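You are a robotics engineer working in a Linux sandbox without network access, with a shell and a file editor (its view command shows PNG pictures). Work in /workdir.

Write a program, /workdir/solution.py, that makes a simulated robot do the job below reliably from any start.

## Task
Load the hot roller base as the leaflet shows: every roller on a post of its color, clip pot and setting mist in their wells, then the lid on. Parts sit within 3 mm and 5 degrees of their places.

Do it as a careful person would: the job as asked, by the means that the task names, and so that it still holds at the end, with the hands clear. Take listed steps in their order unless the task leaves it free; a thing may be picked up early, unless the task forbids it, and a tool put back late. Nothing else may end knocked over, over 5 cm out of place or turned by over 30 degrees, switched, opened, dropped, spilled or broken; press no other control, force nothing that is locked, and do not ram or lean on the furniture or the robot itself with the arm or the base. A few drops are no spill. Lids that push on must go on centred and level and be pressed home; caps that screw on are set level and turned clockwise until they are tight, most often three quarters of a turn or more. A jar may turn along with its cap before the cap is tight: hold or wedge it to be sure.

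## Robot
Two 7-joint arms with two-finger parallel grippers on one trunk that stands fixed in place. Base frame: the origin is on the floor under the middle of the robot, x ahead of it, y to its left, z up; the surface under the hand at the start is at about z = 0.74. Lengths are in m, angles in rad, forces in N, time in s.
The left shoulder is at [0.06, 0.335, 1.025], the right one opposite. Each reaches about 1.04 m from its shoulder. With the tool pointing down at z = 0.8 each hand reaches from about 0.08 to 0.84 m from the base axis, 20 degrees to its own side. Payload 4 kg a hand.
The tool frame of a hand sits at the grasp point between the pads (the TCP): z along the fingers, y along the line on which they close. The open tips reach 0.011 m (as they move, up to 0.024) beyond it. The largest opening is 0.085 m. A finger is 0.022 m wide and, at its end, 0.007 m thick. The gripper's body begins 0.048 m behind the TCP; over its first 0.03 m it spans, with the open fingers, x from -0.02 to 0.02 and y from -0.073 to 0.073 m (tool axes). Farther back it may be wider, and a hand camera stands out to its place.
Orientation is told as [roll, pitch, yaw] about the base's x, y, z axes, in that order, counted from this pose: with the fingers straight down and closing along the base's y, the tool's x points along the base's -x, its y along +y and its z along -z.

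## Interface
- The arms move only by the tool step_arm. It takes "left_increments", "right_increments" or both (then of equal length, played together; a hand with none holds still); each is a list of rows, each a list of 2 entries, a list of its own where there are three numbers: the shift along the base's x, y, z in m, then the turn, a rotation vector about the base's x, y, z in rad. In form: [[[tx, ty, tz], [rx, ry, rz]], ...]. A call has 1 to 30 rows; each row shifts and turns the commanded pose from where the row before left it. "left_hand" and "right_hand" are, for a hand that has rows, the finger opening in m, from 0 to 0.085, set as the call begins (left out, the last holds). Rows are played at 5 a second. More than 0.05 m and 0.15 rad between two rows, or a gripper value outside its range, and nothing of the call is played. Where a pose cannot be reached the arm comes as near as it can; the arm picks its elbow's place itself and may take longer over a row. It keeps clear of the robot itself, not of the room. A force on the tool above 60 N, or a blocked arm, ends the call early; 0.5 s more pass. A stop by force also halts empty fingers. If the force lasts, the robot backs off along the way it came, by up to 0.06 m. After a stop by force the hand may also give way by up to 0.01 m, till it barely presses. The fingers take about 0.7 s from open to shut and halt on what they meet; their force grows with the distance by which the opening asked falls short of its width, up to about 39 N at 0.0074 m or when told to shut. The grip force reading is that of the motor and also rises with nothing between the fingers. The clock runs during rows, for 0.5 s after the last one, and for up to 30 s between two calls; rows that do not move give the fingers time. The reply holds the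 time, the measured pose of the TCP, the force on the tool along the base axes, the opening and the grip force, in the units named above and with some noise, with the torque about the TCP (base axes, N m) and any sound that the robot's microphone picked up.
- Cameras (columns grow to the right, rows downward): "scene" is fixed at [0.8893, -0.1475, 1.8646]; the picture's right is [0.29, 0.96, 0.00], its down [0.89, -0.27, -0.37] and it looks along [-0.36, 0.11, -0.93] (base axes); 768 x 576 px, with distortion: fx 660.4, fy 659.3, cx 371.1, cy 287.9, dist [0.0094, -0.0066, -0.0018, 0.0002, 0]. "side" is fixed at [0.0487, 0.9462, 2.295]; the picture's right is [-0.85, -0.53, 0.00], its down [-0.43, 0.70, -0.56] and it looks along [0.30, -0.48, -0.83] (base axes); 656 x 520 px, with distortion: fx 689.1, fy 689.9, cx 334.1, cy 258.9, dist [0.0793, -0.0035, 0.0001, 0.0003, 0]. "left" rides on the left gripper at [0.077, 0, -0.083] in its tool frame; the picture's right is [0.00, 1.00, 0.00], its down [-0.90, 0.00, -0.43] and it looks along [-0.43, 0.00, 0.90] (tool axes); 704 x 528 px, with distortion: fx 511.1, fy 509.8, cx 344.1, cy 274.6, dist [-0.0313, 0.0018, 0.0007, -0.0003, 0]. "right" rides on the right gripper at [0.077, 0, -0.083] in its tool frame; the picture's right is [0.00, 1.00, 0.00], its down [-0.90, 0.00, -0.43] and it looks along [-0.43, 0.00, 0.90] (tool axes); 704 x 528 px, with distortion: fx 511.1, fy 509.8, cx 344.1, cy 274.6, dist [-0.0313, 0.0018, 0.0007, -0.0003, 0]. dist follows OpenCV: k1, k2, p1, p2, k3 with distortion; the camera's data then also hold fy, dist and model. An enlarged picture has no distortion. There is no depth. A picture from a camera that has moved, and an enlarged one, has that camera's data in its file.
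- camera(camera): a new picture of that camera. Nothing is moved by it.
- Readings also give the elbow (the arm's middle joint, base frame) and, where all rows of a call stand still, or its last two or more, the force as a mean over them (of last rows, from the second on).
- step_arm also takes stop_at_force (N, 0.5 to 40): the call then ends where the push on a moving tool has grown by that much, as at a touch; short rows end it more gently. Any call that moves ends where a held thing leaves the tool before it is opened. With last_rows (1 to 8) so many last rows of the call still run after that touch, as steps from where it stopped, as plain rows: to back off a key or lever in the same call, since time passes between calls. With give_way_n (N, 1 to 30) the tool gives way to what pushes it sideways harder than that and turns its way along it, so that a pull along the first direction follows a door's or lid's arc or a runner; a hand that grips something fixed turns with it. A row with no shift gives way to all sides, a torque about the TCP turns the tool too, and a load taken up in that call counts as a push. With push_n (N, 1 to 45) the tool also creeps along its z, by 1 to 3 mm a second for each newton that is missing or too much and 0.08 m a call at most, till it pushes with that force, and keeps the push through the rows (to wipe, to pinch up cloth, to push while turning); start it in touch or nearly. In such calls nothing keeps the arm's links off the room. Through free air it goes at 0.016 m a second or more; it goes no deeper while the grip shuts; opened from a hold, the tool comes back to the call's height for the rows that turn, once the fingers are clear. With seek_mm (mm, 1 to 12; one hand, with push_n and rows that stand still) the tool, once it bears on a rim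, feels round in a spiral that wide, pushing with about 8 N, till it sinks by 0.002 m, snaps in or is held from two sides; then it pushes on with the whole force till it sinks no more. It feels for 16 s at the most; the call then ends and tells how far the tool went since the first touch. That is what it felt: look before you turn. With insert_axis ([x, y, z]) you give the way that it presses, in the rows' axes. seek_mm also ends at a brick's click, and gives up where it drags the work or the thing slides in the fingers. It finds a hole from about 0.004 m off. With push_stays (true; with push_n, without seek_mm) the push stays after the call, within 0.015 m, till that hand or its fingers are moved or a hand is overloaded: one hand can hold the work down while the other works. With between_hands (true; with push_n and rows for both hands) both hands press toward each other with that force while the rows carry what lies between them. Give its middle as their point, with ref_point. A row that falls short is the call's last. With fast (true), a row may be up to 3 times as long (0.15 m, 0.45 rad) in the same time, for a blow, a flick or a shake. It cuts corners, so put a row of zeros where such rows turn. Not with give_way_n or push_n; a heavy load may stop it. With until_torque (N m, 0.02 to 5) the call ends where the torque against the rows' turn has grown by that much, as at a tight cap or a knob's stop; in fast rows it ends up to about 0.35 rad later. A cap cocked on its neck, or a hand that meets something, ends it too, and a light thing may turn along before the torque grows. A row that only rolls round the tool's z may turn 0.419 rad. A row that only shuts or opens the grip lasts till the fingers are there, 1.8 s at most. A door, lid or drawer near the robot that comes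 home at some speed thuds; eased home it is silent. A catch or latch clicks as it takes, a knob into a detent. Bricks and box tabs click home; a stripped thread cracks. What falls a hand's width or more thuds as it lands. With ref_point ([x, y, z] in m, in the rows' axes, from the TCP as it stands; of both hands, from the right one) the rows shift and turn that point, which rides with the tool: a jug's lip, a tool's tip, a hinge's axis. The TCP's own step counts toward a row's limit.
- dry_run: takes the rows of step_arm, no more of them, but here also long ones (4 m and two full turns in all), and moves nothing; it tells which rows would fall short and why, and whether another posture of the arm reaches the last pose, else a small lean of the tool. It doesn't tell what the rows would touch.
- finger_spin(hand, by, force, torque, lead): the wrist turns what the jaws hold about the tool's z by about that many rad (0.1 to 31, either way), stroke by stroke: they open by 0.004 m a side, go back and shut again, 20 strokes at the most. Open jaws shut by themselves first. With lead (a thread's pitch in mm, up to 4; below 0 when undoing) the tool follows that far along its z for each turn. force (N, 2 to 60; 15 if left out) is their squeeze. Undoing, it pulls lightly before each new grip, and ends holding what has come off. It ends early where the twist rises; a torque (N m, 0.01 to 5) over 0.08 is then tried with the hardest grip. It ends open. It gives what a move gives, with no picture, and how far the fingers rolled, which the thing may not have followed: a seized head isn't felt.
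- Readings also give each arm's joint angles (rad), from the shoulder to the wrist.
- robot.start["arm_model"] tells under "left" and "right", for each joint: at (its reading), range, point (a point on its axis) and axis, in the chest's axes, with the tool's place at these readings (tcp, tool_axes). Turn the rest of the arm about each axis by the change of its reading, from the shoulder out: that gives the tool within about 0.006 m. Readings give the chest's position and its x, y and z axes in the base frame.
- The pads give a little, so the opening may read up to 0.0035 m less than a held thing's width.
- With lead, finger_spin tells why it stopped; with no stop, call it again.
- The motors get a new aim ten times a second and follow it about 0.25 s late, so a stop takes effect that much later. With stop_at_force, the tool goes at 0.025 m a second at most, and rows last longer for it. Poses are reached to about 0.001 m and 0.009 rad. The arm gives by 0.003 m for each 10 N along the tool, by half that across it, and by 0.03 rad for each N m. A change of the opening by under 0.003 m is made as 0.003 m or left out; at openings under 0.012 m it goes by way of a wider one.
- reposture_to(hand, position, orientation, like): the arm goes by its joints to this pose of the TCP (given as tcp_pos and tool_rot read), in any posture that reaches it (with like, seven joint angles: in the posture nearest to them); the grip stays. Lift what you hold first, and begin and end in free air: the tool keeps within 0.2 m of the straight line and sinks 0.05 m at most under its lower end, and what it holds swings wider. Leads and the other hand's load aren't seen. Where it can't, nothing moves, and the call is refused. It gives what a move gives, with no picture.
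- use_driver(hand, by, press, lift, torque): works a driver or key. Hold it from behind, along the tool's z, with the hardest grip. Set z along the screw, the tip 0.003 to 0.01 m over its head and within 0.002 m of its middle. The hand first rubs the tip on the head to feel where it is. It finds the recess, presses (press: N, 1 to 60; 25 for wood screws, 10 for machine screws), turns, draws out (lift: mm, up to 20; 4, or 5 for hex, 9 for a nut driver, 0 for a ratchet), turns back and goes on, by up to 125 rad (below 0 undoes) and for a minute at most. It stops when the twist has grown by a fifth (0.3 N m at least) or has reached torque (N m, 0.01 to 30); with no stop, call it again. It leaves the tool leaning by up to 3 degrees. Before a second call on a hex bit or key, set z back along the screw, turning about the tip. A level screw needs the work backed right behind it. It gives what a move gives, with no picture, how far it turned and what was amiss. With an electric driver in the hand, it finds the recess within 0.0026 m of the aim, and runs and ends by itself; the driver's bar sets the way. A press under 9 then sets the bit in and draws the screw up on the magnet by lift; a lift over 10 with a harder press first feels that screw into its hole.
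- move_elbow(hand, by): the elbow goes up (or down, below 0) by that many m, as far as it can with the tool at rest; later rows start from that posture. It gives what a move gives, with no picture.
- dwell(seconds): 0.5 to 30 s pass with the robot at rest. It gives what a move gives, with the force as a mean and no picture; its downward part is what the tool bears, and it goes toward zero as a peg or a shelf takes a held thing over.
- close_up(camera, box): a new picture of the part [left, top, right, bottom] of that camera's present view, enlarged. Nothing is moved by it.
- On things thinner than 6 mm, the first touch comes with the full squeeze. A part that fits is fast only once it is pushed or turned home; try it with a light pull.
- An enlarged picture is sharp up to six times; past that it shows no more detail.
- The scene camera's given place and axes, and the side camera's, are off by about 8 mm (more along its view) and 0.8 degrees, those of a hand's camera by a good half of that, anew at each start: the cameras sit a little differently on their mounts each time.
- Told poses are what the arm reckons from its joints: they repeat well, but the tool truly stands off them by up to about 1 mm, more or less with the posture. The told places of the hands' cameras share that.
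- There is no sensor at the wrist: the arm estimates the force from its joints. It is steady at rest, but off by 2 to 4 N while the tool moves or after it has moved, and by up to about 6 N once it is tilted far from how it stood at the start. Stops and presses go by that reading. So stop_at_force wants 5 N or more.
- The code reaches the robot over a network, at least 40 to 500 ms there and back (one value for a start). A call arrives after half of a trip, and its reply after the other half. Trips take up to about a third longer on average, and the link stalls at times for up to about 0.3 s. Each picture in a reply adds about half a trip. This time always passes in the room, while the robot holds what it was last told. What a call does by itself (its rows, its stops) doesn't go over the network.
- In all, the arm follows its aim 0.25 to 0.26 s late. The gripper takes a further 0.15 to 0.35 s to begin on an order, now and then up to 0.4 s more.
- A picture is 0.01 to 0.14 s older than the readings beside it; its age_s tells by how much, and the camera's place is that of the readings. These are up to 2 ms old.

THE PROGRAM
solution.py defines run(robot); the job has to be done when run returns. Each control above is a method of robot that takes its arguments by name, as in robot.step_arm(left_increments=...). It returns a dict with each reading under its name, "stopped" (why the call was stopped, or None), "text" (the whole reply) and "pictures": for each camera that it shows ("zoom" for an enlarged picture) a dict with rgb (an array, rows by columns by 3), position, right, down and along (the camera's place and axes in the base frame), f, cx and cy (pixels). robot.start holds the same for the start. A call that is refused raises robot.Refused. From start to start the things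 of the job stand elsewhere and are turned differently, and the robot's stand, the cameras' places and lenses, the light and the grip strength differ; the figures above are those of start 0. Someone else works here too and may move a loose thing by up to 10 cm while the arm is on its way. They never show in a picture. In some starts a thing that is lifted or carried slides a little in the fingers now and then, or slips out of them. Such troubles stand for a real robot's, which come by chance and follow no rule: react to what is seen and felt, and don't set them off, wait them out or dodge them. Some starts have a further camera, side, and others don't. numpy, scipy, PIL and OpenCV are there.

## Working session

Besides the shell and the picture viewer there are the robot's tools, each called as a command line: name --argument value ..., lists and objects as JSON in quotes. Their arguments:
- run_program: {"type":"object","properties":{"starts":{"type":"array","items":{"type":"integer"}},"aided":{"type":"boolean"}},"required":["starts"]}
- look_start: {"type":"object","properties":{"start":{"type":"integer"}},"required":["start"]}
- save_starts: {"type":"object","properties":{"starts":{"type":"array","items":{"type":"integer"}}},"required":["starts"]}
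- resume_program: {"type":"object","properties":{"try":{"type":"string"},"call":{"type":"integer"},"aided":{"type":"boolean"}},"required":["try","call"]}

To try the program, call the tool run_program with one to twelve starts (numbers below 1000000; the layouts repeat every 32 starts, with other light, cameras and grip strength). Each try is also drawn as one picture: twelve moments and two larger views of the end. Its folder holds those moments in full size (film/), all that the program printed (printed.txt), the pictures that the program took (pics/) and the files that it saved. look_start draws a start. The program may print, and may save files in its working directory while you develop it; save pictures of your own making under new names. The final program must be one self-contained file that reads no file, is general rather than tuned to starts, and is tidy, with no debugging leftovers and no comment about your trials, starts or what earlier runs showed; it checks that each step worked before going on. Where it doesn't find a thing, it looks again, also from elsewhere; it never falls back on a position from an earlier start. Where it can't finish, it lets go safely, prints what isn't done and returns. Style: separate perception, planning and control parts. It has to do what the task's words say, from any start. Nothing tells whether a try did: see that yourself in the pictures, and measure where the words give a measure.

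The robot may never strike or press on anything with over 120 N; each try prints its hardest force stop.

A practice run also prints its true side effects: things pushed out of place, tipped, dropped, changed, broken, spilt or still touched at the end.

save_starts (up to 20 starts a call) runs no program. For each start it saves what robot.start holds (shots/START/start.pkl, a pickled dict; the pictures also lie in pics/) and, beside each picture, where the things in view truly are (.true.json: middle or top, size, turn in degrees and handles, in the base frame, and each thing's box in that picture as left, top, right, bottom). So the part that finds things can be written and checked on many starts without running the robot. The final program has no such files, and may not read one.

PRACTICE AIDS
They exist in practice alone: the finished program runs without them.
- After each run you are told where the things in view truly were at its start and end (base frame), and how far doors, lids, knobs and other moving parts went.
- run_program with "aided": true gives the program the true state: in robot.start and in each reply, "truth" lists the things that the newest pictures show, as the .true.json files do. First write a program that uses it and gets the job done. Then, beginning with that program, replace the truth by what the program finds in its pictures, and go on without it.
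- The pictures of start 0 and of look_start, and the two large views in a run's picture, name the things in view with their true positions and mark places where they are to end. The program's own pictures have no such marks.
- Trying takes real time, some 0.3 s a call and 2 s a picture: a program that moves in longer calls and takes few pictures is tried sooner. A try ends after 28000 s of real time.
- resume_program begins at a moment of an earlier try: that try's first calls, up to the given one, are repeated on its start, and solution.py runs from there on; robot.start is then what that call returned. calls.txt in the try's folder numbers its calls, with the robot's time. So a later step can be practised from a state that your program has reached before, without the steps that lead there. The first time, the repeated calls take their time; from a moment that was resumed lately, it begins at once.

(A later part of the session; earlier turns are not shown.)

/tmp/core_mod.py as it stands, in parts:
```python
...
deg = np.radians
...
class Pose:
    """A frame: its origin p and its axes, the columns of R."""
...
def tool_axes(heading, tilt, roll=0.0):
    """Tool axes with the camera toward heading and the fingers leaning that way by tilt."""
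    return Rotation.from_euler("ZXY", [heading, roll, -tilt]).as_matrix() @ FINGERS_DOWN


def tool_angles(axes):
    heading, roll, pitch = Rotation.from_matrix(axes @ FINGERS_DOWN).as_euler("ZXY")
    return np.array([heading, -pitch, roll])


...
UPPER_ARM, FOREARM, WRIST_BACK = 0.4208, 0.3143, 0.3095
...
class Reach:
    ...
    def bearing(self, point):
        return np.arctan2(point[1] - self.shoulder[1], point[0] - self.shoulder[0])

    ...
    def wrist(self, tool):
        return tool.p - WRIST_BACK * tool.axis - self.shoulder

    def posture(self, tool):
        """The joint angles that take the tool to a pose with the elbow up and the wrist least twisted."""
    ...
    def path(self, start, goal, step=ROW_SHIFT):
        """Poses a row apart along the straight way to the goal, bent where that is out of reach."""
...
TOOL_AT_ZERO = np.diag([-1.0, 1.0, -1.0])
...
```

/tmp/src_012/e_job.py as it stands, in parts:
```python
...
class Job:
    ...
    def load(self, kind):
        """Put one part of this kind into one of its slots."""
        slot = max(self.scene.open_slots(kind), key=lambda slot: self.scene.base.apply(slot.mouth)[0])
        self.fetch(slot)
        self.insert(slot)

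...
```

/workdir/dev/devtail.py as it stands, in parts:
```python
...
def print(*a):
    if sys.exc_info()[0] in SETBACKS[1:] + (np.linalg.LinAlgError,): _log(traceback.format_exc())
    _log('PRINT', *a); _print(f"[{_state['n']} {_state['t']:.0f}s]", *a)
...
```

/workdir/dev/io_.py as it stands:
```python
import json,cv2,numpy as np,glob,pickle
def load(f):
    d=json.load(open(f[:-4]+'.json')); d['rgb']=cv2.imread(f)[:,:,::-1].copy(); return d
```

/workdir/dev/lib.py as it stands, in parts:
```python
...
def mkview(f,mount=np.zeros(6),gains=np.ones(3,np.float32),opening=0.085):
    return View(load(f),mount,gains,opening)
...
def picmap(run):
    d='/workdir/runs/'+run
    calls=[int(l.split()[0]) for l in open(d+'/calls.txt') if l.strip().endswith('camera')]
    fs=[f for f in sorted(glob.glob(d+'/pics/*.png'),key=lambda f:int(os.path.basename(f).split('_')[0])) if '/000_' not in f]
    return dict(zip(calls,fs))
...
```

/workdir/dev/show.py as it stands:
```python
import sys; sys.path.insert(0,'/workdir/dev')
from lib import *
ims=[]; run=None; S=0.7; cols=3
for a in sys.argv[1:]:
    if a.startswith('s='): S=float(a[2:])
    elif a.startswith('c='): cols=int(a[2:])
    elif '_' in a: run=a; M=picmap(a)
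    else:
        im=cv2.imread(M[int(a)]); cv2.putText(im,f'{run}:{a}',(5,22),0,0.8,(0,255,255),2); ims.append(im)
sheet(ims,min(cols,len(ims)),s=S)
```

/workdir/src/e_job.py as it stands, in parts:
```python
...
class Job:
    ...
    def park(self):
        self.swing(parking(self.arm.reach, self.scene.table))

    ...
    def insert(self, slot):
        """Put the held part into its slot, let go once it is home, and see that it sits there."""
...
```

View /workdir/runs/033_start234/film.png

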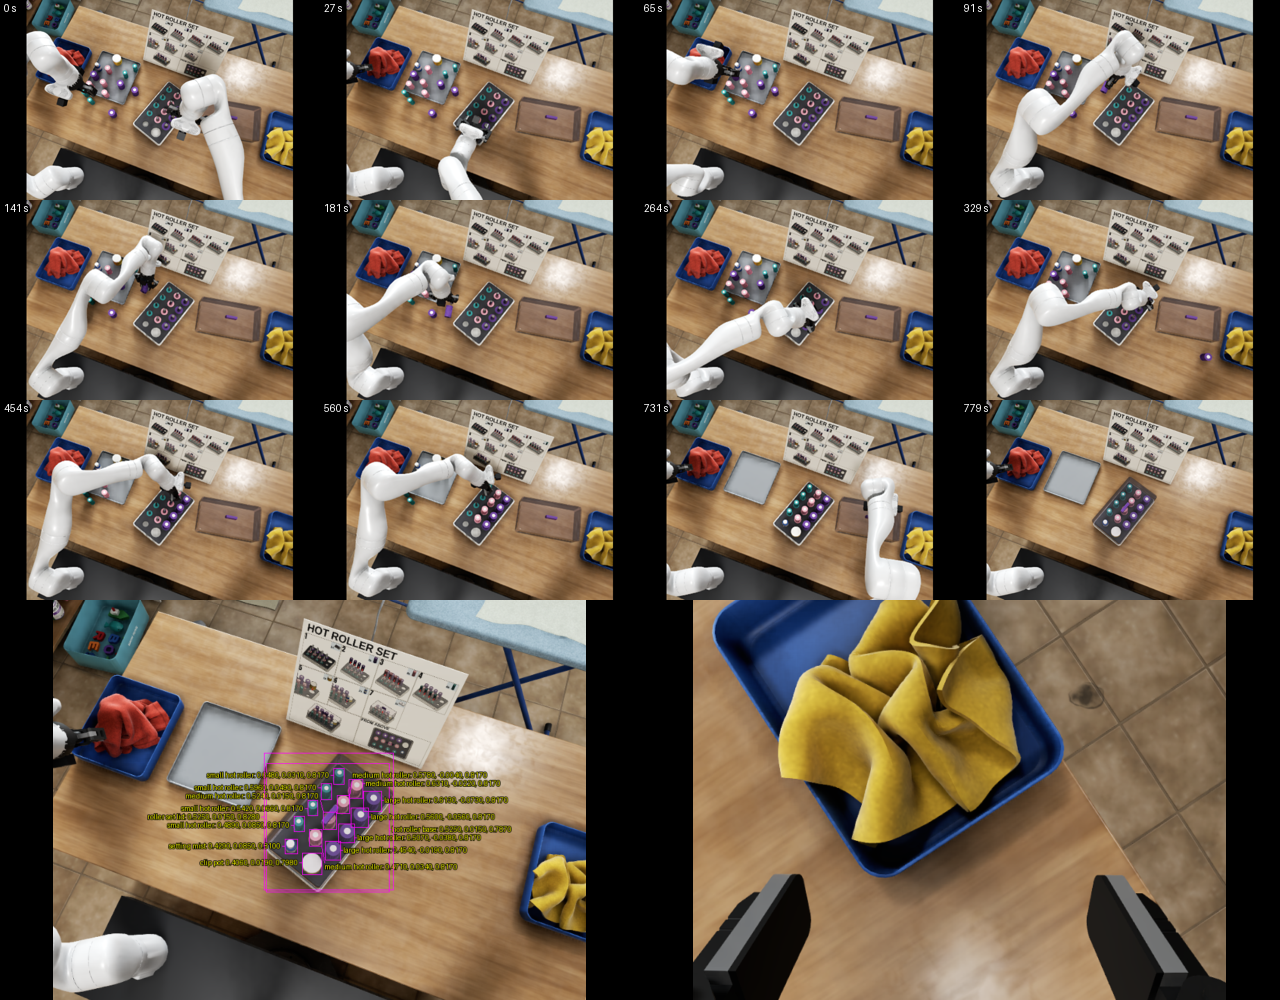

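```bash
cd /workdir; sed -n 64,142p runs/033_start234/calls.txt | awk '{printf "%s:%s:%s ",$1,$2,substr($4,1,4)}' | fold -w 200; echo; cat > solution.py <<'EOF'
def run(robot):
    s = robot.start
    print({k: s[k] for k in s if k.startswith('left_') and k != 'left_ft_torque'}, s.get('stopped'))
EOF
```

```text
64:120.4:came 65:124.6:repo 66:126.0:step 67:127.3:step 68:127.4:came 69:129.8:step 70:131.8:step 71:133.9:step 72:135.9:step 73:136.9:step 74:138.6:step 75:140.6:step 76:141.6:step 77:143.3:step 78:1
44.9:step 79:146.4:step 80:150.4:repo 81:151.9:step 82:151.9:came 83:155.6:step 84:155.7:came 85:160.1:step 86:161.4:step 87:161.5:came 88:163.8:step 89:165.9:step 90:168.0:step 91:170.0:step 92:172.0
:step 93:173.8:step 94:175.9:step 95:176.8:step 96:178.6:step 97:180.9:step 98:182.3:step 99:188.5:repo 100:189.5:step 101:189.5:came 102:194.2:repo 103:195.2:step 104:195.2:came 105:199.9:repo 106:20
0.9:step 107:200.9:came 108:209.7:repo 109:210.7:step 110:210.7:came 111:216.0:repo 112:216.9:step 113:217.0:came 114:218.0:step 115:222.2:repo 116:223.4:step 117:223.4:came 118:224.7:step 119:228.9:r
epo 120:229.9:step 121:229.9:came 122:234.5:step 123:239.0:repo 124:239.9:step 125:240.0:came 126:243.8:step 127:243.8:came 128:247.7:repo 129:249.0:step 130:250.4:step 131:250.4:came 132:252.7:step 1
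33:254.5:step 134:256.6:step 135:258.6:step 136:260.0:step 137:264.3:repo 138:268.2:step 139:271.3:repo 140:273.8:step 141:277.5:repo 142:278.5:step 
```

resume_program --try "033_start234" --call 134

```text
start 234: the program ran to its end; ended at 257 s after 0 calls; force stops 0; side effects: hr large is still touched; picture: runs/034_start234/film.png
truly, at the start (base frame, m): hot roller base middle [0.525, 0.015, 0.787], turned 161.0 degrees; large hot roller middle [0.588, 0.293, 0.775], turned -160.0 degrees; large hot roller middle [0.421, 0.272, 0.771], turned -107.0 degrees; large hot roller middle [0.58, 0.205, 0.771], turned 164.0 degrees; large hot roller middle [0.587, 0.452, 0.775], turned -90.0 degrees; medium hot roller middle [0.647, 0.394, 0.775], turned -90.0 degrees; medium hot roller middle [0.563, 0.386, 0.775], turned -91.0 degrees; medium hot roller middle [0.527, 0.452, 0.775], turned -90.0 degrees; medium hot roller middle [0.51, 0.352, 0.775], turned -53.0 degrees; small hot roller middle [0.445, 0.41, 0.771], turned -156.0 degrees; small hot roller middle [0.654, 0.293, 0.775], turned -8.0 degrees; small hot roller middle [0.474, 0.458, 0.771], turned -173.0 degrees; small hot roller middle [0.71, 0.256, 0.775], turned 4.0 degrees; clip pot middle [0.725, 0.375, 0.768], turned 93.0 degrees; setting mist middle [0.643, 0.456, 0.78], turned -123.0 degrees; roller set lid middle [0.6, -0.313, 0.794], turned -81.0 degrees
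truly, at the end (base frame, m): hot roller base middle [0.525, 0.015, 0.787], turned 161.0 degrees; large hot roller middle [0.588, 0.293, 0.775], turned -160.0 degrees; large hot roller middle [0.421, 0.272, 0.771], turned -107.0 degrees; large hot roller middle [0.465, 0.199, 0.758], turned -77.0 degrees; large hot roller middle [0.587, 0.452, 0.775], turned -90.0 degrees; medium hot roller middle [0.647, 0.394, 0.775], turned -90.0 degrees; medium hot roller middle [0.563, 0.386, 0.775], turned -91.0 degrees; medium hot roller middle [0.527, 0.452, 0.775], turned -90.0 degrees; medium hot roller middle [0.51, 0.352, 0.775], turned -53.0 degrees; small hot roller middle [0.445, 0.41, 0.771], turned -156.0 degrees; small hot roller middle [0.654, 0.293, 0.775], turned -8.0 degrees; small hot roller middle [0.474, 0.458, 0.771], turned -173.0 degrees; small hot roller middle [0.71, 0.256, 0.775], turned 4.0 degrees; clip pot middle [0.725, 0.375, 0.768], turned 93.0 degrees; setting mist middle [0.643, 0.456, 0.78], turned -123.0 degrees; roller set lid middle [0.6, -0.313, 0.794], turned -81.0 degrees
{'left_tcp_pos': [0.4903, 0.204, 0.7701], 'left_tool_rot': [0.0, -0.523, -2.934], 'left_force': [-0.2, -0.1, 1.0], 'left_mean force': [-0.21, -0.06, 0.95], 'left_finger_gap': 0.0368, 'left_gripper_force': 17.1, 'left_joint angles': [0.15, 1.009, -0.014, 1.297, -0.175, 1.333, -0.284], 'left_elbow': [0.4131, 0.2821, 1.2491]} None
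```

resume_program --try "033_start234" --call 137

```text
start 234: the program ran to its end; ended at 264 s after 0 calls; force stops 0; side effects: hr large is still touched; picture: runs/035_start234/film.png
truly, at the start (base frame, m): hot roller base middle [0.525, 0.015, 0.787], turned 161.0 degrees; large hot roller middle [0.588, 0.293, 0.775], turned -160.0 degrees; large hot roller middle [0.421, 0.272, 0.771], turned -107.0 degrees; large hot roller middle [0.58, 0.205, 0.771], turned 164.0 degrees; large hot roller middle [0.587, 0.452, 0.775], turned -90.0 degrees; medium hot roller middle [0.647, 0.394, 0.775], turned -90.0 degrees; medium hot roller middle [0.563, 0.386, 0.775], turned -91.0 degrees; medium hot roller middle [0.527, 0.452, 0.775], turned -90.0 degrees; medium hot roller middle [0.51, 0.352, 0.775], turned -53.0 degrees; small hot roller middle [0.445, 0.41, 0.771], turned -156.0 degrees; small hot roller middle [0.654, 0.293, 0.775], turned -8.0 degrees; small hot roller middle [0.474, 0.458, 0.771], turned -173.0 degrees; small hot roller middle [0.71, 0.256, 0.775], turned 4.0 degrees; clip pot middle [0.725, 0.375, 0.768], turned 93.0 degrees; setting mist middle [0.643, 0.456, 0.78], turned -123.0 degrees; roller set lid middle [0.6, -0.313, 0.794], turned -81.0 degrees
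truly, at the end (base frame, m): hot roller base middle [0.525, 0.015, 0.787], turned 161.0 degrees; large hot roller middle [0.588, 0.293, 0.775], turned -160.0 degrees; large hot roller middle [0.421, 0.272, 0.771], turned -107.0 degrees; large hot roller middle [0.453, -0.017, 0.972], turned -92.0 degrees; large hot roller middle [0.587, 0.452, 0.775], turned -90.0 degrees; medium hot roller middle [0.647, 0.394, 0.775], turned -90.0 degrees; medium hot roller middle [0.563, 0.386, 0.775], turned -91.0 degrees; medium hot roller middle [0.527, 0.452, 0.775], turned -90.0 degrees; medium hot roller middle [0.51, 0.352, 0.775], turned -53.0 degrees; small hot roller middle [0.445, 0.41, 0.771], turned -156.0 degrees; small hot roller middle [0.654, 0.293, 0.775], turned -8.0 degrees; small hot roller middle [0.474, 0.458, 0.771], turned -173.0 degrees; small hot roller middle [0.71, 0.256, 0.775], turned 4.0 degrees; clip pot middle [0.725, 0.375, 0.768], turned 93.0 degrees; setting mist middle [0.643, 0.456, 0.78], turned -123.0 degrees; roller set lid middle [0.6, -0.313, 0.794], turned -81.0 degrees
{'left_tcp_pos': [0.4571, -0.0211, 1.0003], 'left_tool_rot': [0.0, 0.44, 2.41], 'left_force': [-1.1, 0.6, -1.0], 'left_finger_gap': 0.0368, 'left_gripper_force': 17.1, 'left_joint angles': [0.695, 0.291, -0.031, 1.768, 0.007, 0.642, 0.003], 'left_elbow': [0.1559, 0.2569, 1.428]} None
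```

```bash
cd /workdir; cat > dev/p2.py <<'EOF'
import sys; sys.path.insert(0,'/workdir/dev')
from lib import *
M=picmap(sys.argv[1])
for n,f in M.items():
    if int(sys.argv[2])<=n<=int(sys.argv[3]):
        v=mkview(f); print(n,f.split('_')[-1][:-4],(v.tool.p*1000).round(),np.degrees(tool_angles(v.tool.R)).round())
EOF
python3 dev/p2.py 033_start234 36 260; python3 dev/show.py 033_start234 41 47 64 68 82 84 87 101 113 121 131 143 s=0.55 c=4
```

```text
37 left [578. 204. 864.] [-14.  25.  -0.]
39 left [579. 205. 836.] [-14.  25.   0.]
41 left [580. 205. 796.] [-14.  25.   0.]
47 left [ 551.  212. 1051.] [-14.  25.   0.]
50 left [606.  91. 929.] [-107.   -8.    0.]
54 left [658. 151. 941.] [-17.   5.  -0.]
58 left [654. 251. 962.] [73. -8. -0.]
62 left [ 466.  360. 1067.] [-0. 10. -0.]
64 left [ 4.66e+02 -1.00e+00  1.07e+03] [-0. 10. -0.]
68 left [631. 161. 840.] [ -5. -15.   0.]
82 left [ 467.  360. 1069.] [-0. 10. -0.]
84 left [ 466.   -0. 1069.] [ 0. 10.  0.]
87 left [647. 160. 838.] [-5. -0. -0.]
101 left [ 475.  -56. 1021.] [-125.   -8.    1.]
104 left [ 554.   -9. 1036.] [-35.   5.  -0.]
107 left [ 570.   83. 1021.] [56. -8. -0.]
110 left [ 434.  207. 1050.] [-19.  25.   0.]
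113 left [434. 107. 961.] [-109.   -8.    0.]
117 left [531. 174. 929.] [-19.  -8.  -0.]
121 left [494. 287. 962.] [72. -8.  0.]
125 left [ 466.  359. 1069.] [ 0. 10.  0.]
127 left [ 4.660e+02 -1.000e+00  1.068e+03] [-0. 10.  0.]
131 left [489. 203. 840.] [ 11. -30.  -0.]
143 left [ 406. -221. 1051.] [-58.  25.   0.]
146 left [ 454. -308.  931.] [-94.  57.   0.]
150 left [ 379. -322.  930.] [-64.  57.  -0.]
154 left [ 365. -397.  961.] [-34.  42.  -0.]
157 left [587. 293. 864.] [-4. 25. -0.]
159 left [588. 292. 836.] [-5. 25.  0.]
161 left [587. 292. 796.] [-4. 25. -0.]
164 left [587. 292. 923.] [-4. 25. -0.]
166 left [572. -45. 923.] [-37.  25.  -0.]
172 left [612. -75. 838.] [-37.  25.  -0.]
173 left [612. -75. 838.] [-37.  25.  -0.]
177 left [612. -74. 911.] [-37.  25.  -0.]
180 left [587. 451. 864.] [17. 25. -0.]
182 left [586. 451. 837.] [17. 25.  0.]
184 left [586. 450. 796.] [17. 25. -0.]
187 left [586. 451. 924.] [17. 25. -0.]
189 left [519. -25. 924.] [-38.  25.  -0.]
193 left [559. -56. 838.] [-38.  25.  -0.]
194 left [559. -56. 838.] [-38.  25.  -0.]
198 left [559. -56. 911.] [-38.  25.  -1.]
201 left [420. 272. 864.] [40. 25. -0.]
203 left [421. 271. 836.] [40. 25. -0.]
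205 left [421. 271. 796.] [40. 25.  0.]
208 left [421. 271. 927.] [40. 25.  0.]
210 left [468.  -7. 927.] [-40.  26.   0.]
216 left [507. -39. 842.] [-40.  26.   1.]
217 left [506. -39. 842.] [-40.  26.   1.]
221 left [506. -40. 911.] [-40.  26.   1.]
224 left [ 446. -453.  865.] [-64.  38.   0.]
226 left [ 447. -452.  836.] [-64.  38.  -0.]
228 left [ 447. -452.  796.] [-64.  38.  -0.]
231 left [ 447. -452.  928.] [-64.  38.  -0.]
233 left [416.  13. 930.] [-42.  38.  -0.]
235 left [563. 125. 930.] [-43.  38.  -0.]
238 left [418.  12. 936.] [-42.  38.  -0.]
244 left [455. -21. 850.] [-42.  38.  -0.]
245 left [455. -21. 850.] [-42.  38.  -0.]
249 left [455. -21. 910.] [-42.  38.  -0.]
252 left [645. 391. 865.] [30. 25.  0.]
254 left [647. 393. 836.] [30. 25.  0.]
256 left [646. 393. 796.] [31. 25.  0.]
259 left [646. 392. 923.] [31. 25.  0.]
```

View /workdir/dev/t.png

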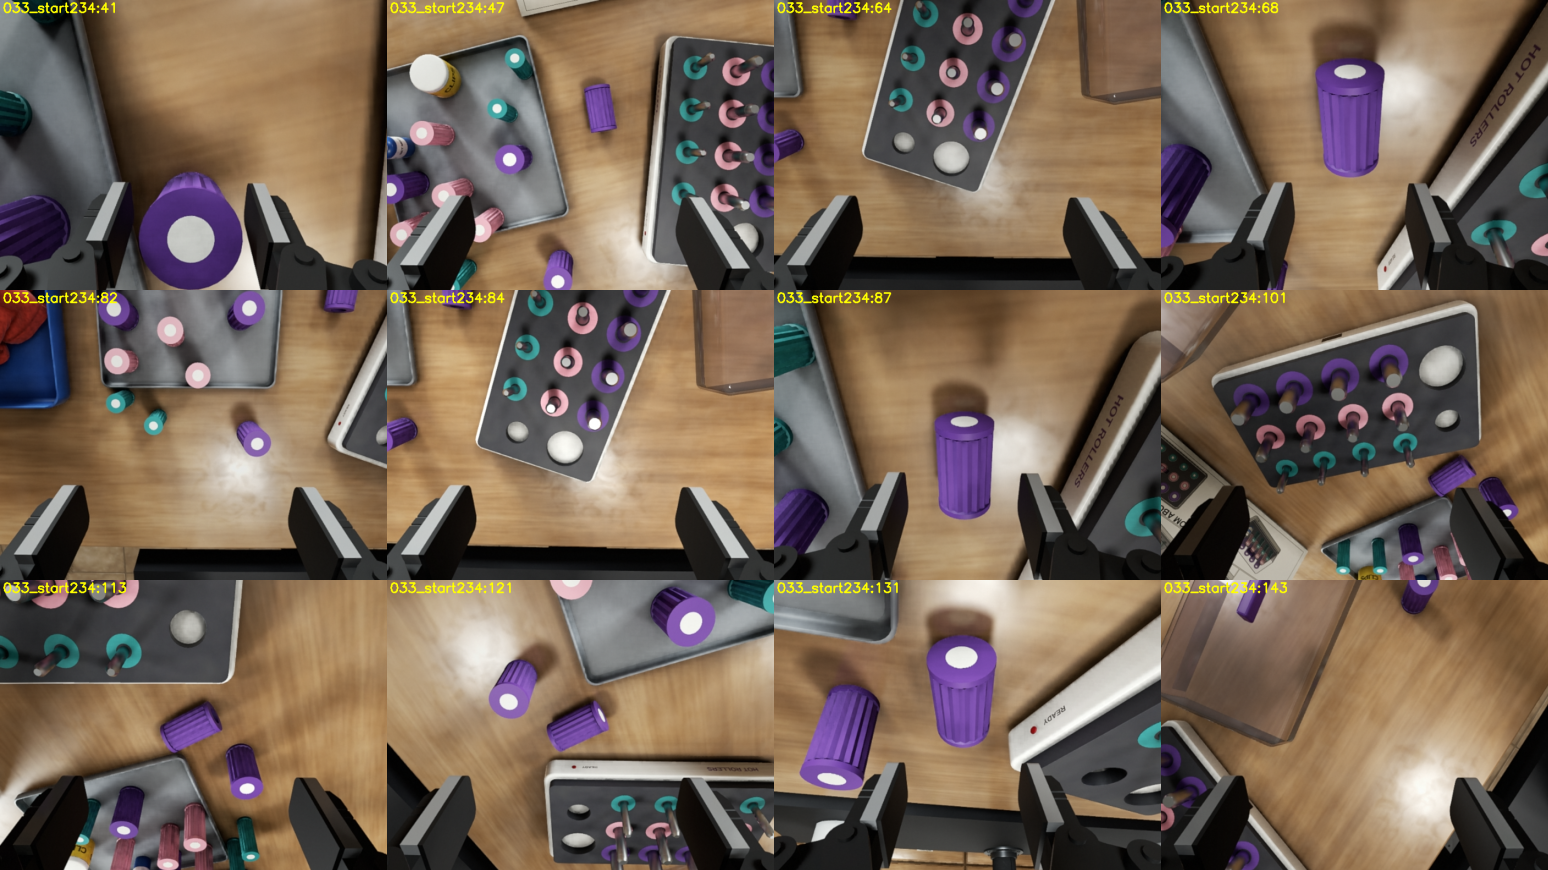

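```bash
cd /workdir; cat > solution.py <<'EOF'
def run(robot):
    s = robot.start
    print({k: s[k] for k in s if k.startswith('left_') and k != 'left_ft_torque'}, s.get('stopped'))
    print(s['text'][-600:])
    r = robot.dry_run(left_increments=[[[0, -0.03, 0], [0, 0, 0]], [[0, -0.03, 0], [0, 0, 0]], [[-0.05, -0.1, 0], [0, 0, 0]]])
    print({k: v for k, v in r.items() if k != 'pictures'})
    r = robot.dry_run(left_increments=[[[0.1, 0.1, 0], [0, 0, 0]]])
    print({k: v for k, v in r.items() if k != 'pictures'})
EOF
```

```text
(no output)
```

resume_program --try "033_start234" --call 138

```text
start 234: the program ran to its end; ended at 269 s after 2 calls; force stops 0; side effects: hr large is still touched; picture: runs/036_start234/film.png
truly, at the start (base frame, m): hot roller base middle [0.525, 0.015, 0.787], turned 161.0 degrees; large hot roller middle [0.588, 0.293, 0.775], turned -160.0 degrees; large hot roller middle [0.421, 0.272, 0.771], turned -107.0 degrees; large hot roller middle [0.58, 0.205, 0.771], turned 164.0 degrees; large hot roller middle [0.587, 0.452, 0.775], turned -90.0 degrees; medium hot roller middle [0.647, 0.394, 0.775], turned -90.0 degrees; medium hot roller middle [0.563, 0.386, 0.775], turned -91.0 degrees; medium hot roller middle [0.527, 0.452, 0.775], turned -90.0 degrees; medium hot roller middle [0.51, 0.352, 0.775], turned -53.0 degrees; small hot roller middle [0.445, 0.41, 0.771], turned -156.0 degrees; small hot roller middle [0.654, 0.293, 0.775], turned -8.0 degrees; small hot roller middle [0.474, 0.458, 0.771], turned -173.0 degrees; small hot roller middle [0.71, 0.256, 0.775], turned 4.0 degrees; clip pot middle [0.725, 0.375, 0.768], turned 93.0 degrees; setting mist middle [0.643, 0.456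, 0.78], turned -123.0 degrees; roller set lid middle [0.6, -0.313, 0.794], turned -81.0 degrees
truly, at the end (base frame, m): hot roller base middle [0.525, 0.015, 0.787], turned 161.0 degrees; large hot roller middle [0.588, 0.293, 0.775], turned -160.0 degrees; large hot roller middle [0.421, 0.272, 0.771], turned -107.0 degrees; large hot roller middle [0.438, -0.253, 0.975], turned -81.0 degrees; large hot roller middle [0.587, 0.452, 0.775], turned -90.0 degrees; medium hot roller middle [0.647, 0.394, 0.775], turned -90.0 degrees; medium hot roller middle [0.563, 0.386, 0.775], turned -91.0 degrees; medium hot roller middle [0.527, 0.452, 0.775], turned -90.0 degrees; medium hot roller middle [0.51, 0.352, 0.775], turned -53.0 degrees; small hot roller middle [0.445, 0.41, 0.771], turned -156.0 degrees; small hot roller middle [0.654, 0.293, 0.775], turned -8.0 degrees; small hot roller middle [0.474, 0.458, 0.771], turned -173.0 degrees; small hot roller middle [0.71, 0.256, 0.775], turned 4.0 degrees; clip pot middle [0.725, 0.375, 0.768], turned 93.0 degrees; setting mist middle [0.643, 0.456, 0.78], turned -123.0 degrees; roller set lid middle [0.6, -0.313, 0.794], turned -81.0 degrees
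{'left_tcp_pos': [0.4263, -0.2459, 1.0017], 'left_tool_rot': [0.014, 1.046, 2.526], 'left_force': [-1.0, 1.8, -0.7], 'left_finger_gap': 0.0368, 'left_gripper_force': 17.1, 'left_joint angles': [1.766, 0.677, 0.836, 1.827, -0.726, -0.124, 0.087], 'left_elbow': [0.0149, 0.0659, 1.35]} None
6, 0.677, 0.836, 1.827, -0.726, -0.124, 0.087]
left_elbow: [0.0149, 0.0659, 1.35]
right_tcp_pos: [0.4602, -0.5999, 0.9999]
right_tool_rot: [-0.003, 0.438, 2.56]
right_force: [0.2, -1.1, -0.6]
right_ft_torque: [0.09, 0.29, 0.15]
right_finger_gap: 0.0852
right_gripper_force: 0.0
right_joint angles: [-0.599, 0.19, 0.007, 1.908, -0.026, 0.607, 0.042]
right_elbow: [0.1231, -0.3791, 1.4379]
left joints allow a turn about the tool's z of: [0.0, -4.014]
the left forearm leant on something, up to 31 N
chest position: [0.0001, -0.0, 1.0248]
chest axes: [[1.0, 0.0, 0.0], [0.0, 1.0, 0.0], [0.0, 0.0, 1.0]]
{'stopped': None, 'text': 'every row is in reach', 'every row is in reach': ''}
{'stopped': None, 'text': 'every row is in reach', 'every row is in reach': ''}
```

```bash
cd /workdir; cat > dev/probe.py <<'EOF'

def run(robot):
    import json
    job = Job(robot)
    for arm in job.arms:
        job.arm = arm
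        job.park()
    arm = job.arms[0]; reach = arm.reach; out = []
    home = Pose([0.5, 0.1, 1.05], tool_axes(reach.bearing([0.5, 0.1]), deg(40)))
    def go(goal):
        try:
            r = robot.reposture_to(hand='left', position=goal.p.tolist(), like=reach.posture(goal).tolist(),
                orientation=Rotation.from_matrix(goal.R @ TOOL_AT_ZERO).as_euler("xyz").tolist())
        except robot.Refused as e:
            return dict(refused=str(e))
        return dict(j=r['left_joint angles'], elbow=r['left_elbow'], p=r['left_tcp_pos'], stopped=r['stopped'], leant='leant' in r['text'])
    for z, tilt in ((1.0, 85), (1.1, 62), (1.2, 50), (1.32, 40)):
        for y in (0.15, 0.05, -0.05, -0.15, -0.25):
            go(home)
            for x in (0.36, 0.32, 0.29, 0.26, 0.23, 0.20, 0.17):
                w = np.array([x, y, z])
                axes = tool_axes(max(reach.bearing(w), deg(-45)), deg(tilt))
                goal = Pose(w + WRIST_BACK * axes[:, 2], axes)
                if not 0.3 < np.linalg.norm(w - reach.shoulder) < 0.712: continue
                r = go(goal); r.update(w=w.tolist(), like=reach.posture(goal).tolist()); out.append(r)
                if r.get('stopped'): break
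    go(home)
    json.dump(out, open('probe.json', 'w'))
EOF
cat src/[a-e]_*.py dev/probe.py > solution.py
```

```text
(no output)
```

run_program --starts '[0]' --aided true

```text
start 0: the program ran to its end; ended at 307 s after 151 calls; force stops 0; side effects: none; picture: runs/037_start0/film.png
truly, at the start (base frame, m): hot roller base middle [0.518, -0.038, 0.787], turned -32.0 degrees; large hot roller middle [0.587, 0.286, 0.775], turned -90.0 degrees; large hot roller middle [0.527, 0.409, 0.775], turned -153.0 degrees; large hot roller middle [0.566, 0.164, 0.771], turned -171.0 degrees; large hot roller middle [0.587, 0.402, 0.775], turned -90.0 degrees; medium hot roller middle [0.647, 0.344, 0.775], turned -90.0 degrees; medium hot roller middle [0.45, 0.213, 0.771], turned 92.0 degrees; medium hot roller middle [0.455, 0.327, 0.771], turned 1.0 degrees; medium hot roller middle [0.587, 0.228, 0.775], turned -90.0 degrees; small hot roller middle [0.57, 0.335, 0.775], turned -34.0 degrees; small hot roller middle [0.647, 0.402, 0.775], turned -90.0 degrees; small hot roller middle [0.435, 0.43, 0.771], turned -164.0 degrees; small hot roller middle [0.683, 0.16, 0.771], turned 33.0 degrees; clip pot middle [0.71, 0.411, 0.768], turned -19.0 degrees; setting mist middle [0.738, 0.208, 0.78], turned 26.0 degrees; roller set lid middle [0.608, -0.381, 0.794], turned -86.0 degrees
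truly, at the end (base frame, m): hot roller base middle [0.518, -0.038, 0.787], turned -32.0 degrees; large hot roller middle [0.587, 0.286, 0.775], turned -90.0 degrees; large hot roller middle [0.527, 0.409, 0.775], turned -153.0 degrees; large hot roller middle [0.566, 0.164, 0.771], turned -171.0 degrees; large hot roller middle [0.587, 0.402, 0.775], turned -90.0 degrees; medium hot roller middle [0.647, 0.344, 0.775], turned -90.0 degrees; medium hot roller middle [0.45, 0.213, 0.771], turned 92.0 degrees; medium hot roller middle [0.455, 0.327, 0.771], turned 1.0 degrees; medium hot roller middle [0.587, 0.228, 0.775], turned -90.0 degrees; small hot roller middle [0.57, 0.335, 0.775], turned -34.0 degrees; small hot roller middle [0.647, 0.402, 0.775], turned -90.0 degrees; small hot roller middle [0.435, 0.43, 0.771], turned -164.0 degrees; small hot roller middle [0.683, 0.16, 0.771], turned 33.0 degrees; clip pot middle [0.71, 0.411, 0.768], turned -19.0 degrees; setting mist middle [0.738, 0.208, 0.78], turned 26.0 degrees; roller set lid middle [0.608, -0.381, 0.794], turned -86.0 degrees
```

```bash
cd /workdir; cp /tmp/solution_v5.py solution.py; python3 - <<'EOF'
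import json,glob,numpy as np
R=json.load(open(sorted(glob.glob('runs/*/probe.json'))[-1]))
last=None; msgs=set()
for r in R:
    k=tuple(r['w'][1:])
    if k!=last: print(); print('y %.2f z %.2f:'%k,end=' '); last=k
    if 'refused' in r: print('%.2f REF'%r['w'][0],end=' | '); msgs.add(r['refused'][:200])
    else: print('%.2f j3 %.2f%s'%(r['w'][0],r['j'][2],' STOP' if r['stopped'] or r['leant'] else ''),end=' | ')
print(); print(*msgs,sep='\n')
EOF
```

```text
y 0.15 z 1.00: 0.36 j3 0.01 | 0.32 j3 -0.02 | 
y 0.05 z 1.00: 0.36 j3 -0.03 | 0.32 j3 0.01 | 0.29 j3 -0.01 | 0.26 j3 -0.01 | 0.23 j3 -0.01 | 0.20 j3 -0.01 | 0.17 j3 0.00 | 
y -0.05 z 1.00: 0.36 j3 -0.03 | 0.32 j3 -0.01 | 0.29 j3 -0.02 | 0.26 j3 -0.00 | 0.23 j3 -0.02 | 0.20 j3 -0.02 | 0.17 j3 0.00 | 
y -0.15 z 1.00: 0.36 j3 0.00 | 0.32 j3 -0.00 | 0.29 j3 -0.01 | 0.26 j3 -0.01 | 0.23 j3 -0.02 | 0.20 j3 -0.03 | 0.17 j3 0.01 | 
y -0.25 z 1.00: 0.36 j3 -0.00 | 0.32 j3 -0.00 | 0.29 j3 -0.01 | 0.26 j3 -0.01 | 0.23 j3 -0.01 | 0.20 j3 -0.02 | 0.17 j3 -0.02 | 
y 0.15 z 1.10: 0.36 j3 -0.02 | 0.32 j3 -0.02 | 0.29 j3 -0.01 | 
y 0.05 z 1.10: 0.36 j3 -0.03 | 0.32 j3 -0.03 | 0.29 j3 -0.01 | 0.26 j3 0.00 | 0.23 j3 0.01 | 0.20 j3 0.01 | 0.17 j3 0.00 | 
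y -0.05 z 1.10: 0.36 j3 -0.01 | 0.32 j3 0.02 | 0.29 j3 0.01 | 0.26 j3 0.00 | 0.23 j3 0.02 | 0.20 j3 0.00 | 0.17 j3 0.01 | 
y -0.15 z 1.10: 0.36 j3 -0.02 | 0.32 j3 -0.01 | 0.29 j3 0.01 | 0.26 j3 0.02 | 0.23 j3 0.02 | 0.20 j3 0.02 | 0.17 j3 0.02 | 
y -0.25 z 1.10: 0.36 j3 0.09 | 0.32 j3 0.05 | 0.29 j3 -0.03 | 0.26 j3 -0.02 | 0.23 j3 -0.02 | 0.20 j3 -0.02 | 0.17 j3 -0.02 | 
y 0.15 z 1.20: 0.36 j3 -0.05 | 0.32 j3 -0.06 | 0.29 j3 -0.04 | 0.26 j3 -0.07 | 0.23 j3 -0.01 | 
y 0.05 z 1.20: 0.36 j3 -0.00 | 0.32 j3 0.00 | 0.29 j3 -0.01 | 0.26 j3 -0.01 | 0.23 j3 0.04 | 0.20 j3 0.01 | 0.17 j3 -0.00 | 
y -0.05 z 1.20: 0.36 j3 0.04 | 0.32 j3 0.06 | 0.29 j3 0.03 | 0.26 j3 0.02 | 0.23 j3 -0.03 | 0.20 j3 -0.04 | 0.17 j3 -0.03 | 
y -0.15 z 1.20: 0.36 j3 0.03 | 0.32 j3 0.02 | 0.29 j3 0.02 | 0.26 j3 0.03 | 0.23 j3 0.02 | 0.20 j3 0.03 | 0.17 j3 0.02 | 
y -0.25 z 1.20: 0.36 j3 0.02 | 0.32 j3 0.02 | 0.29 j3 0.02 | 0.26 j3 0.02 | 0.23 j3 0.02 | 0.20 j3 0.02 | 0.17 j3 0.03 | 
y 0.15 z 1.32: 0.36 j3 -0.01 | 0.32 j3 -0.05 | 0.29 j3 -0.09 | 0.26 j3 -0.12 | 0.23 j3 0.03 | 0.20 j3 0.01 | 0.17 j3 -0.02 | 
y 0.05 z 1.32: 0.36 j3 0.02 | 0.32 j3 0.03 | 0.29 j3 0.05 | 0.26 j3 0.06 | 0.23 j3 0.06 | 0.20 j3 0.04 | 0.17 j3 0.00 | 
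y -0.05 z 1.32: 0.36 j3 -0.04 | 0.32 j3 -0.01 | 0.29 j3 0.02 | 0.26 j3 0.05 | 0.23 j3 0.01 | 0.20 j3 0.03 | 0.17 j3 0.03 | 
y -0.15 z 1.32: 0.36 j3 0.02 | 0.32 j3 0.00 | 0.29 j3 0.03 | 0.26 j3 0.01 | 0.23 j3 -0.00 | 0.20 j3 0.02 | 0.17 j3 -0.01 | 
y -0.25 z 1.32: 0.32 j3 0.02 | 0.29 j3 0.04 | 0.26 j3 0.01 | 0.23 j3 0.03 | 0.20 j3 0.01 | 0.17 j3 0.03 | 
```

```bash
cd /workdir; cat > dev/probe.py <<'EOF'

def run(robot):
    job = Job(robot); arm = job.arms[0]; reach = arm.reach
    def go(goal, like=True):
        k = dict(like=reach.posture(goal).tolist()) if like else {}
        try:
            r = robot.reposture_to(hand='left', position=goal.p.tolist(), orientation=Rotation.from_matrix(goal.R @ TOOL_AT_ZERO).as_euler("xyz").tolist(), **k)
        except robot.Refused as e:
            return print('REFUSED', np.round(k.get('like', 0), 2), str(e))
        print('ok', r['left_joint angles'], r['left_elbow'], r['stopped'])
        return True
    axes = Rotation.from_euler("xyz", [0.0, 1.046, 2.526]).as_matrix() @ TOOL_AT_ZERO
    goal = Pose([0.424, -0.246, 1.0], axes)
    print(np.degrees(tool_angles(axes)), reach.wrist(goal))
    go(goal) or go(goal, False)
EOF
cat src/[a-e]_*.py dev/probe.py > solution.py; grep -h "REFUSED" runs/0[12]*/log.txt | sed -E 's/^\[[^]]*\]//; s/[-0-9.]+/N/g' | sort | uniq -c | sort -rn | head; grep -c REFUSED runs/0[123]*/log.txt | grep -v ":0"
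```

```text
     33  REFUSED reposture_to it found no way there; nothing moved
runs/015_start32/log.txt:5
runs/015_start41/log.txt:5
runs/015_start43/log.txt:6
runs/017_start74/log.txt:1
runs/017_start77/log.txt:6
runs/018_start103/log.txt:2
runs/018_start96/log.txt:2
runs/018_start99/log.txt:1
runs/024_start48/log.txt:4
runs/026_start26/log.txt:1
```

resume_program --try "033_start234" --call 137

```text
start 234: the program ran to its end; ended at 272 s after 2 calls; force stops 0; side effects: hr large is still touched; picture: runs/038_start234/film.png
truly, at the start (base frame, m): hot roller base middle [0.525, 0.015, 0.787], turned 161.0 degrees; large hot roller middle [0.588, 0.293, 0.775], turned -160.0 degrees; large hot roller middle [0.421, 0.272, 0.771], turned -107.0 degrees; large hot roller middle [0.58, 0.205, 0.771], turned 164.0 degrees; large hot roller middle [0.587, 0.452, 0.775], turned -90.0 degrees; medium hot roller middle [0.647, 0.394, 0.775], turned -90.0 degrees; medium hot roller middle [0.563, 0.386, 0.775], turned -91.0 degrees; medium hot roller middle [0.527, 0.452, 0.775], turned -90.0 degrees; medium hot roller middle [0.51, 0.352, 0.775], turned -53.0 degrees; small hot roller middle [0.445, 0.41, 0.771], turned -156.0 degrees; small hot roller middle [0.654, 0.293, 0.775], turned -8.0 degrees; small hot roller middle [0.474, 0.458, 0.771], turned -173.0 degrees; small hot roller middle [0.71, 0.256, 0.775], turned 4.0 degrees; clip pot middle [0.725, 0.375, 0.768], turned 93.0 degrees; setting mist middle [0.643, 0.456, 0.78], turned -123.0 degrees; roller set lid middle [0.6, -0.313, 0.794], turned -81.0 degrees
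truly, at the end (base frame, m): hot roller base middle [0.525, 0.015, 0.787], turned 161.0 degrees; large hot roller middle [0.588, 0.293, 0.775], turned -160.0 degrees; large hot roller middle [0.421, 0.272, 0.771], turned -107.0 degrees; large hot roller middle [0.434, -0.252, 0.973], turned -80.0 degrees; large hot roller middle [0.587, 0.452, 0.775], turned -90.0 degrees; medium hot roller middle [0.647, 0.394, 0.775], turned -90.0 degrees; medium hot roller middle [0.563, 0.386, 0.775], turned -91.0 degrees; medium hot roller middle [0.527, 0.452, 0.775], turned -90.0 degrees; medium hot roller middle [0.51, 0.352, 0.775], turned -53.0 degrees; small hot roller middle [0.445, 0.41, 0.771], turned -156.0 degrees; small hot roller middle [0.654, 0.293, 0.775], turned -8.0 degrees; small hot roller middle [0.474, 0.458, 0.771], turned -173.0 degrees; small hot roller middle [0.71, 0.256, 0.775], turned 4.0 degrees; clip pot middle [0.725, 0.375, 0.768], turned 93.0 degrees; setting mist middle [0.643, 0.456, 0.78], turned -123.0 degrees; roller set lid middle [0.6, -0.313, 0.794], turned -81.0 degrees
[-35.27086095  59.93138537   0.        ] [ 0.14521939 -0.42633241  0.13027087]
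REFUSED [ 1.24  0.57  0.    1.78 -1.29 -0.56  0.9 ] it found no way there; nothing moved
ok [1.016, 0.597, -0.326, 1.789, 1.883, 0.712, -2.171] [0.189, 0.1329, 1.3742] None
```

```bash
cd /workdir; cp /tmp/solution_v5.py solution.py
```

```text
(no output)
```

```bash
cd /workdir; md5sum solution.py /tmp/solution_v5.py; for f in runs/01[5-9]*/log.txt runs/0[23]*/log.txt; do grep -q REFUSED $f && { echo "== $f"; grep -B1 -A2 REFUSED $f | sed -E 's/ e \([^)]*\)//; s/ f \([^)]*\)//; s/ gap [0-9.]+//; s/ +/ /g; s/it found no way.*//; s/^\[ ?([0-9]+) [0-9.]+\]/\1/' | cut -c1-110; }; done | grep -v "^--" | tail -95
```

```text
f78ebee48aa9933c459961a20b464e12  solution.py
f78ebee48aa9933c459961a20b464e12  /tmp/solution_v5.py
440 l 4 (652.0 82.4 1000.1) j (0.5 0.9 -0.1 0.7 -2.7 -1.6 -0.1) 
440 REFUSED reposture_to 
441 l 17 (419.9 113.6 999.8) j (0.3 0.3 -0.4 1.6 -3.0 -1.2 -2.2) 
442 l 4 (419.7 113.7 912.8) j (0.3 0.5 -0.4 1.8 -2.9 -1.0 -2.2) 
503 l 4 (374.4 33.9 1000.3) j (0.6 0.5 -0.0 1.4 -0.2 1.5 -0.6) 
503 REFUSED reposture_to 
504 l 19 (417.4 -170.9 1000.1) j (-0.2 1.2 -1.4 1.8 0.3 0.1 1.0) 
505 l 3 (416.2 -171.3 925.9) j (-0.2 1.4 -1.3 1.9 0.4 0.1 1.1) 
934 l 4 (504.7 335.4 999.9) j (-0.1 0.5 0.0 1.4 -0.2 1.5 -0.7) 
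934 REFUSED reposture_to 
935 l 24 (419.5 -172.7 999.3) j (-0.2 1.4 -1.5 1.8 0.9 0.2 0.6) 
936 l 4 (417.5 -171.6 918.6) j (-0.2 1.5 -1.4 1.9 0.9 0.1 0.7) 
== runs/015_start43/log.txt
815 l 4 (825.2 333.2 1000.3) j (0.1 1.0 -0.0 0.4 0.4 1.4 2.2) 
815 REFUSED reposture_to 
816 l 20 (435.0 490.7 1000.9) j (-1.4 0.5 -0.3 2.1 -1.1 1.2 2.5) 
817 l 4 (434.9 492.2 907.0) j (-1.4 0.8 -0.3 2.1 -1.2 1.0 2.8) 
880 l 4 (360.0 242.8 1001.4) j (1.2 0.4 -0.0 2.2 -2.2 -1.4 0.4) 
880 REFUSED reposture_to 
881 l 24 (369.7 -47.6 1001.2) j (1.1 0.4 -0.0 1.6 -2.6 -1.1 -1.6) 
882 l 4 (368.0 -46.2 912.3) j (1.1 0.5 -0.0 1.8 -2.5 -0.9 -1.8) 
1160 l 4 (358.2 623.3 1000.2) j (-0.9 0.3 0.0 1.7 -0.3 1.2 -1.4) 
1160 REFUSED reposture_to 
1161 l 19 (386.2 254.0 1000.3) j (0.8 0.6 -0.5 2.2 1.1 1.7 -3.0) 
1162 l 3 (385.4 255.8 924.5) j (1.2 0.8 0.0 2.3 1.1 1.3 -3.1) 
1300 l 4 (509.7 360.2 999.7) j (-0.2 0.2 -0.2 1.9 0.1 0.7 2.8) 
1300 REFUSED reposture_to 
1301 l 23 (532.5 395.7 999.1) j (-0.6 1.1 -1.7 1.2 1.2 2.0 3.1) left hand out of reach, approached as far as t
1301 PRINT the small roller: the left arm fell short of a pose; trying again
1354 l 4 (512.0 307.7 1001.0) j (-0.0 0.2 0.1 1.8 2.8 -0.9 0.2) 
1354 REFUSED reposture_to 
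1355 l 18 (377.0 586.7 1000.1) j (1.0 1.3 1.6 2.2 2.9 -0.5 1.9) 
1356 l 3 (374.0 589.0 926.4) j (0.9 1.5 1.5 2.2 2.7 -0.4 2.0) 
1580 l 4 (549.7 395.1 1000.6) j (0.0 0.9 -0.0 0.8 0.3 2.0 0.5) 
1580 REFUSED reposture_to 
1581 l 19 (576.5 472.3 1000.7) j (1.0 0.7 1.2 2.0 0.5 0.4 -1.5) 
1582 l 3 (577.7 473.5 923.0) j (0.9 0.9 1.1 2.0 0.5 0.2 -1.6) 
== runs/017_start74/log.txt
113 l 3 (421.4 271.7 1000.5) j (1.7 0.6 1.8 2.1 -0.4 0.9 -0.5) 
113 REFUSED reposture_to 
114 reposture_to left (419.3 141.7 1000.9) j (1.6 -0.0 1.1 2.1 0.0 0.6 0.0) 
115 reposture_to left (416.7 13.0 1000.2) j (0.8 0.2 0.0 1.9 -0.0 0.6 0.0) 
== runs/017_start77/log.txt
169 l 4 (676.1 168.9 1000.3) j (0.3 0.7 -0.1 1.1 0.3 1.2 2.9) 
169 REFUSED reposture_to 
170 reposture_to left (547.6 325.5 1000.5) j (0.0 0.2 0.0 1.9 -0.0 0.6 0.0) 
170 REFUSED reposture_to 
171 l 10 (419.9 483.7 1000.2) j (-1.7 0.7 -0.6 2.2 -1.1 1.1 2.6) 
172 l 3 (419.6 481.5 925.9) j (-1.6 0.9 -0.6 2.2 -1.1 1.0 2.8) 
212 plan_rescue (546.5 174.0 770.1) angles (-2 -30 -0) w 37 clear 5.4 stand 60
212 REFUSED reposture_to 
213 reposture_to left (505.8 87.4 1034.4) j (0.5 0.2 -0.0 1.8 0.0 0.7 0.0) 
213 REFUSED reposture_to 
214 l 10 (544.7 173.6 1000.3) j (0.1 1.0 -0.3 0.6 0.1 2.0 -0.4) 
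215 l 4 (544.7 173.6 1000.3) j (0.1 1.0 -0.3 0.6 0.1 2.0 -0.4) left hand out of reach, approached as far as th
276 l 4 (438.5 51.8 1000.0) j (0.7 0.6 -0.0 1.2 0.2 1.6 0.6) 
276 REFUSED reposture_to 
277 reposture_to left (498.6 53.3 1000.3) j (0.6 0.3 0.0 1.8 -0.0 0.6 0.0) 
277 REFUSED reposture_to 
278 l 10 (558.0 53.2 999.9) j (1.7 0.8 1.0 2.0 -1.7 -0.4 0.6) 
279 l 3 (559.2 54.1 926.8) j (1.6 1.0 0.9 2.1 -1.5 -0.4 0.2) 
== runs/018_start103/log.txt
401 l 4 (478.4 167.2 1001.4) j (1.1 0.5 0.0 2.1 -1.8 -1.2 0.6) 
401 REFUSED reposture_to 
401 REFUSED reposture_to 
402 l 18 (550.9 332.4 1000.5) j (-0.8 0.6 -0.9 1.5 -3.1 -1.1 1.3) 
403 l 4 (552.8 332.2 909.6) j (-0.9 0.8 -1.1 1.6 -2.7 -0.9 1.0) 
== runs/018_start96/log.txt
267 l 3 (434.8 431.7 999.6) j (1.2 0.6 1.9 2.1 -0.6 0.9 -0.1) 
267 REFUSED reposture_to 
267 REFUSED reposture_to 
268 l 20 (433.4 -5.5 999.3) j (1.2 0.4 0.9 1.8 -0.8 1.1 1.5) 
269 l 3 (430.1 -6.3 925.9) j (1.1 0.5 0.8 1.9 -1.0 0.9 1.7) 
== runs/018_start99/log.txt
487 r 3 (584.8 114.4 999.3) j (0.4 0.9 -0.5 0.8 0.1 1.3 0.9) 
487 REFUSED reposture_to 
488 reposture_to right (510.7 142.1 1016.0) j (0.8 0.6 -0.0 1.3 0.0 0.9 0.0) 
489 reposture_to right (437.6 170.3 1030.9) j (1.4 0.8 0.0 1.1 1.0 1.4 -1.9) 
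== runs/024_start48/log.txt
405 l 4 (478.3 206.1 999.2) j (0.9 0.6 -0.0 1.9 -2.1 -1.4 0.6) 
405 REFUSED reposture_to 
405 REFUSED reposture_to 
406 l 25 (500.6 344.9 999.1) j (-0.7 1.3 -2.1 1.6 -1.9 -2.0 3.1) left hand out of reach, approached as far as 
406 PRINT the setting mist: the left arm fell short of a pose; trying again
428 l 4 (472.9 195.9 1000.2) j (0.5 0.3 -0.0 1.7 0.4 1.1 1.5) 
428 REFUSED reposture_to 
429 reposture_to left (432.8 -27.2 1000.4) j (0.8 0.3 0.1 1.8 -0.0 0.6 0.0) 
429 REFUSED reposture_to 
430 l 11 (390.9 -250.6 999.5) j (0.0 1.1 -1.3 1.7 -0.1 0.1 1.2) 
431 l 4 (390.9 -250.2 917.8) j (0.0 1.3 -1.2 1.8 0.0 -0.0 1.3) 
== runs/026_start26/log.txt
196 l 4 (423.4 77.7 1000.3) j (0.5 0.6 -0.0 1.2 -0.2 1.7 -0.5) 
196 REFUSED reposture_to 
197 reposture_to left (457.2 -85.9 1000.5) j (0.8 0.4 -0.0 1.6 0.0 0.7 0.0) 
198 reposture_to left (491.4 -250.6 999.9) j (1.1 0.6 0.0 1.8 -1.0 -0.5 0.7) 
```

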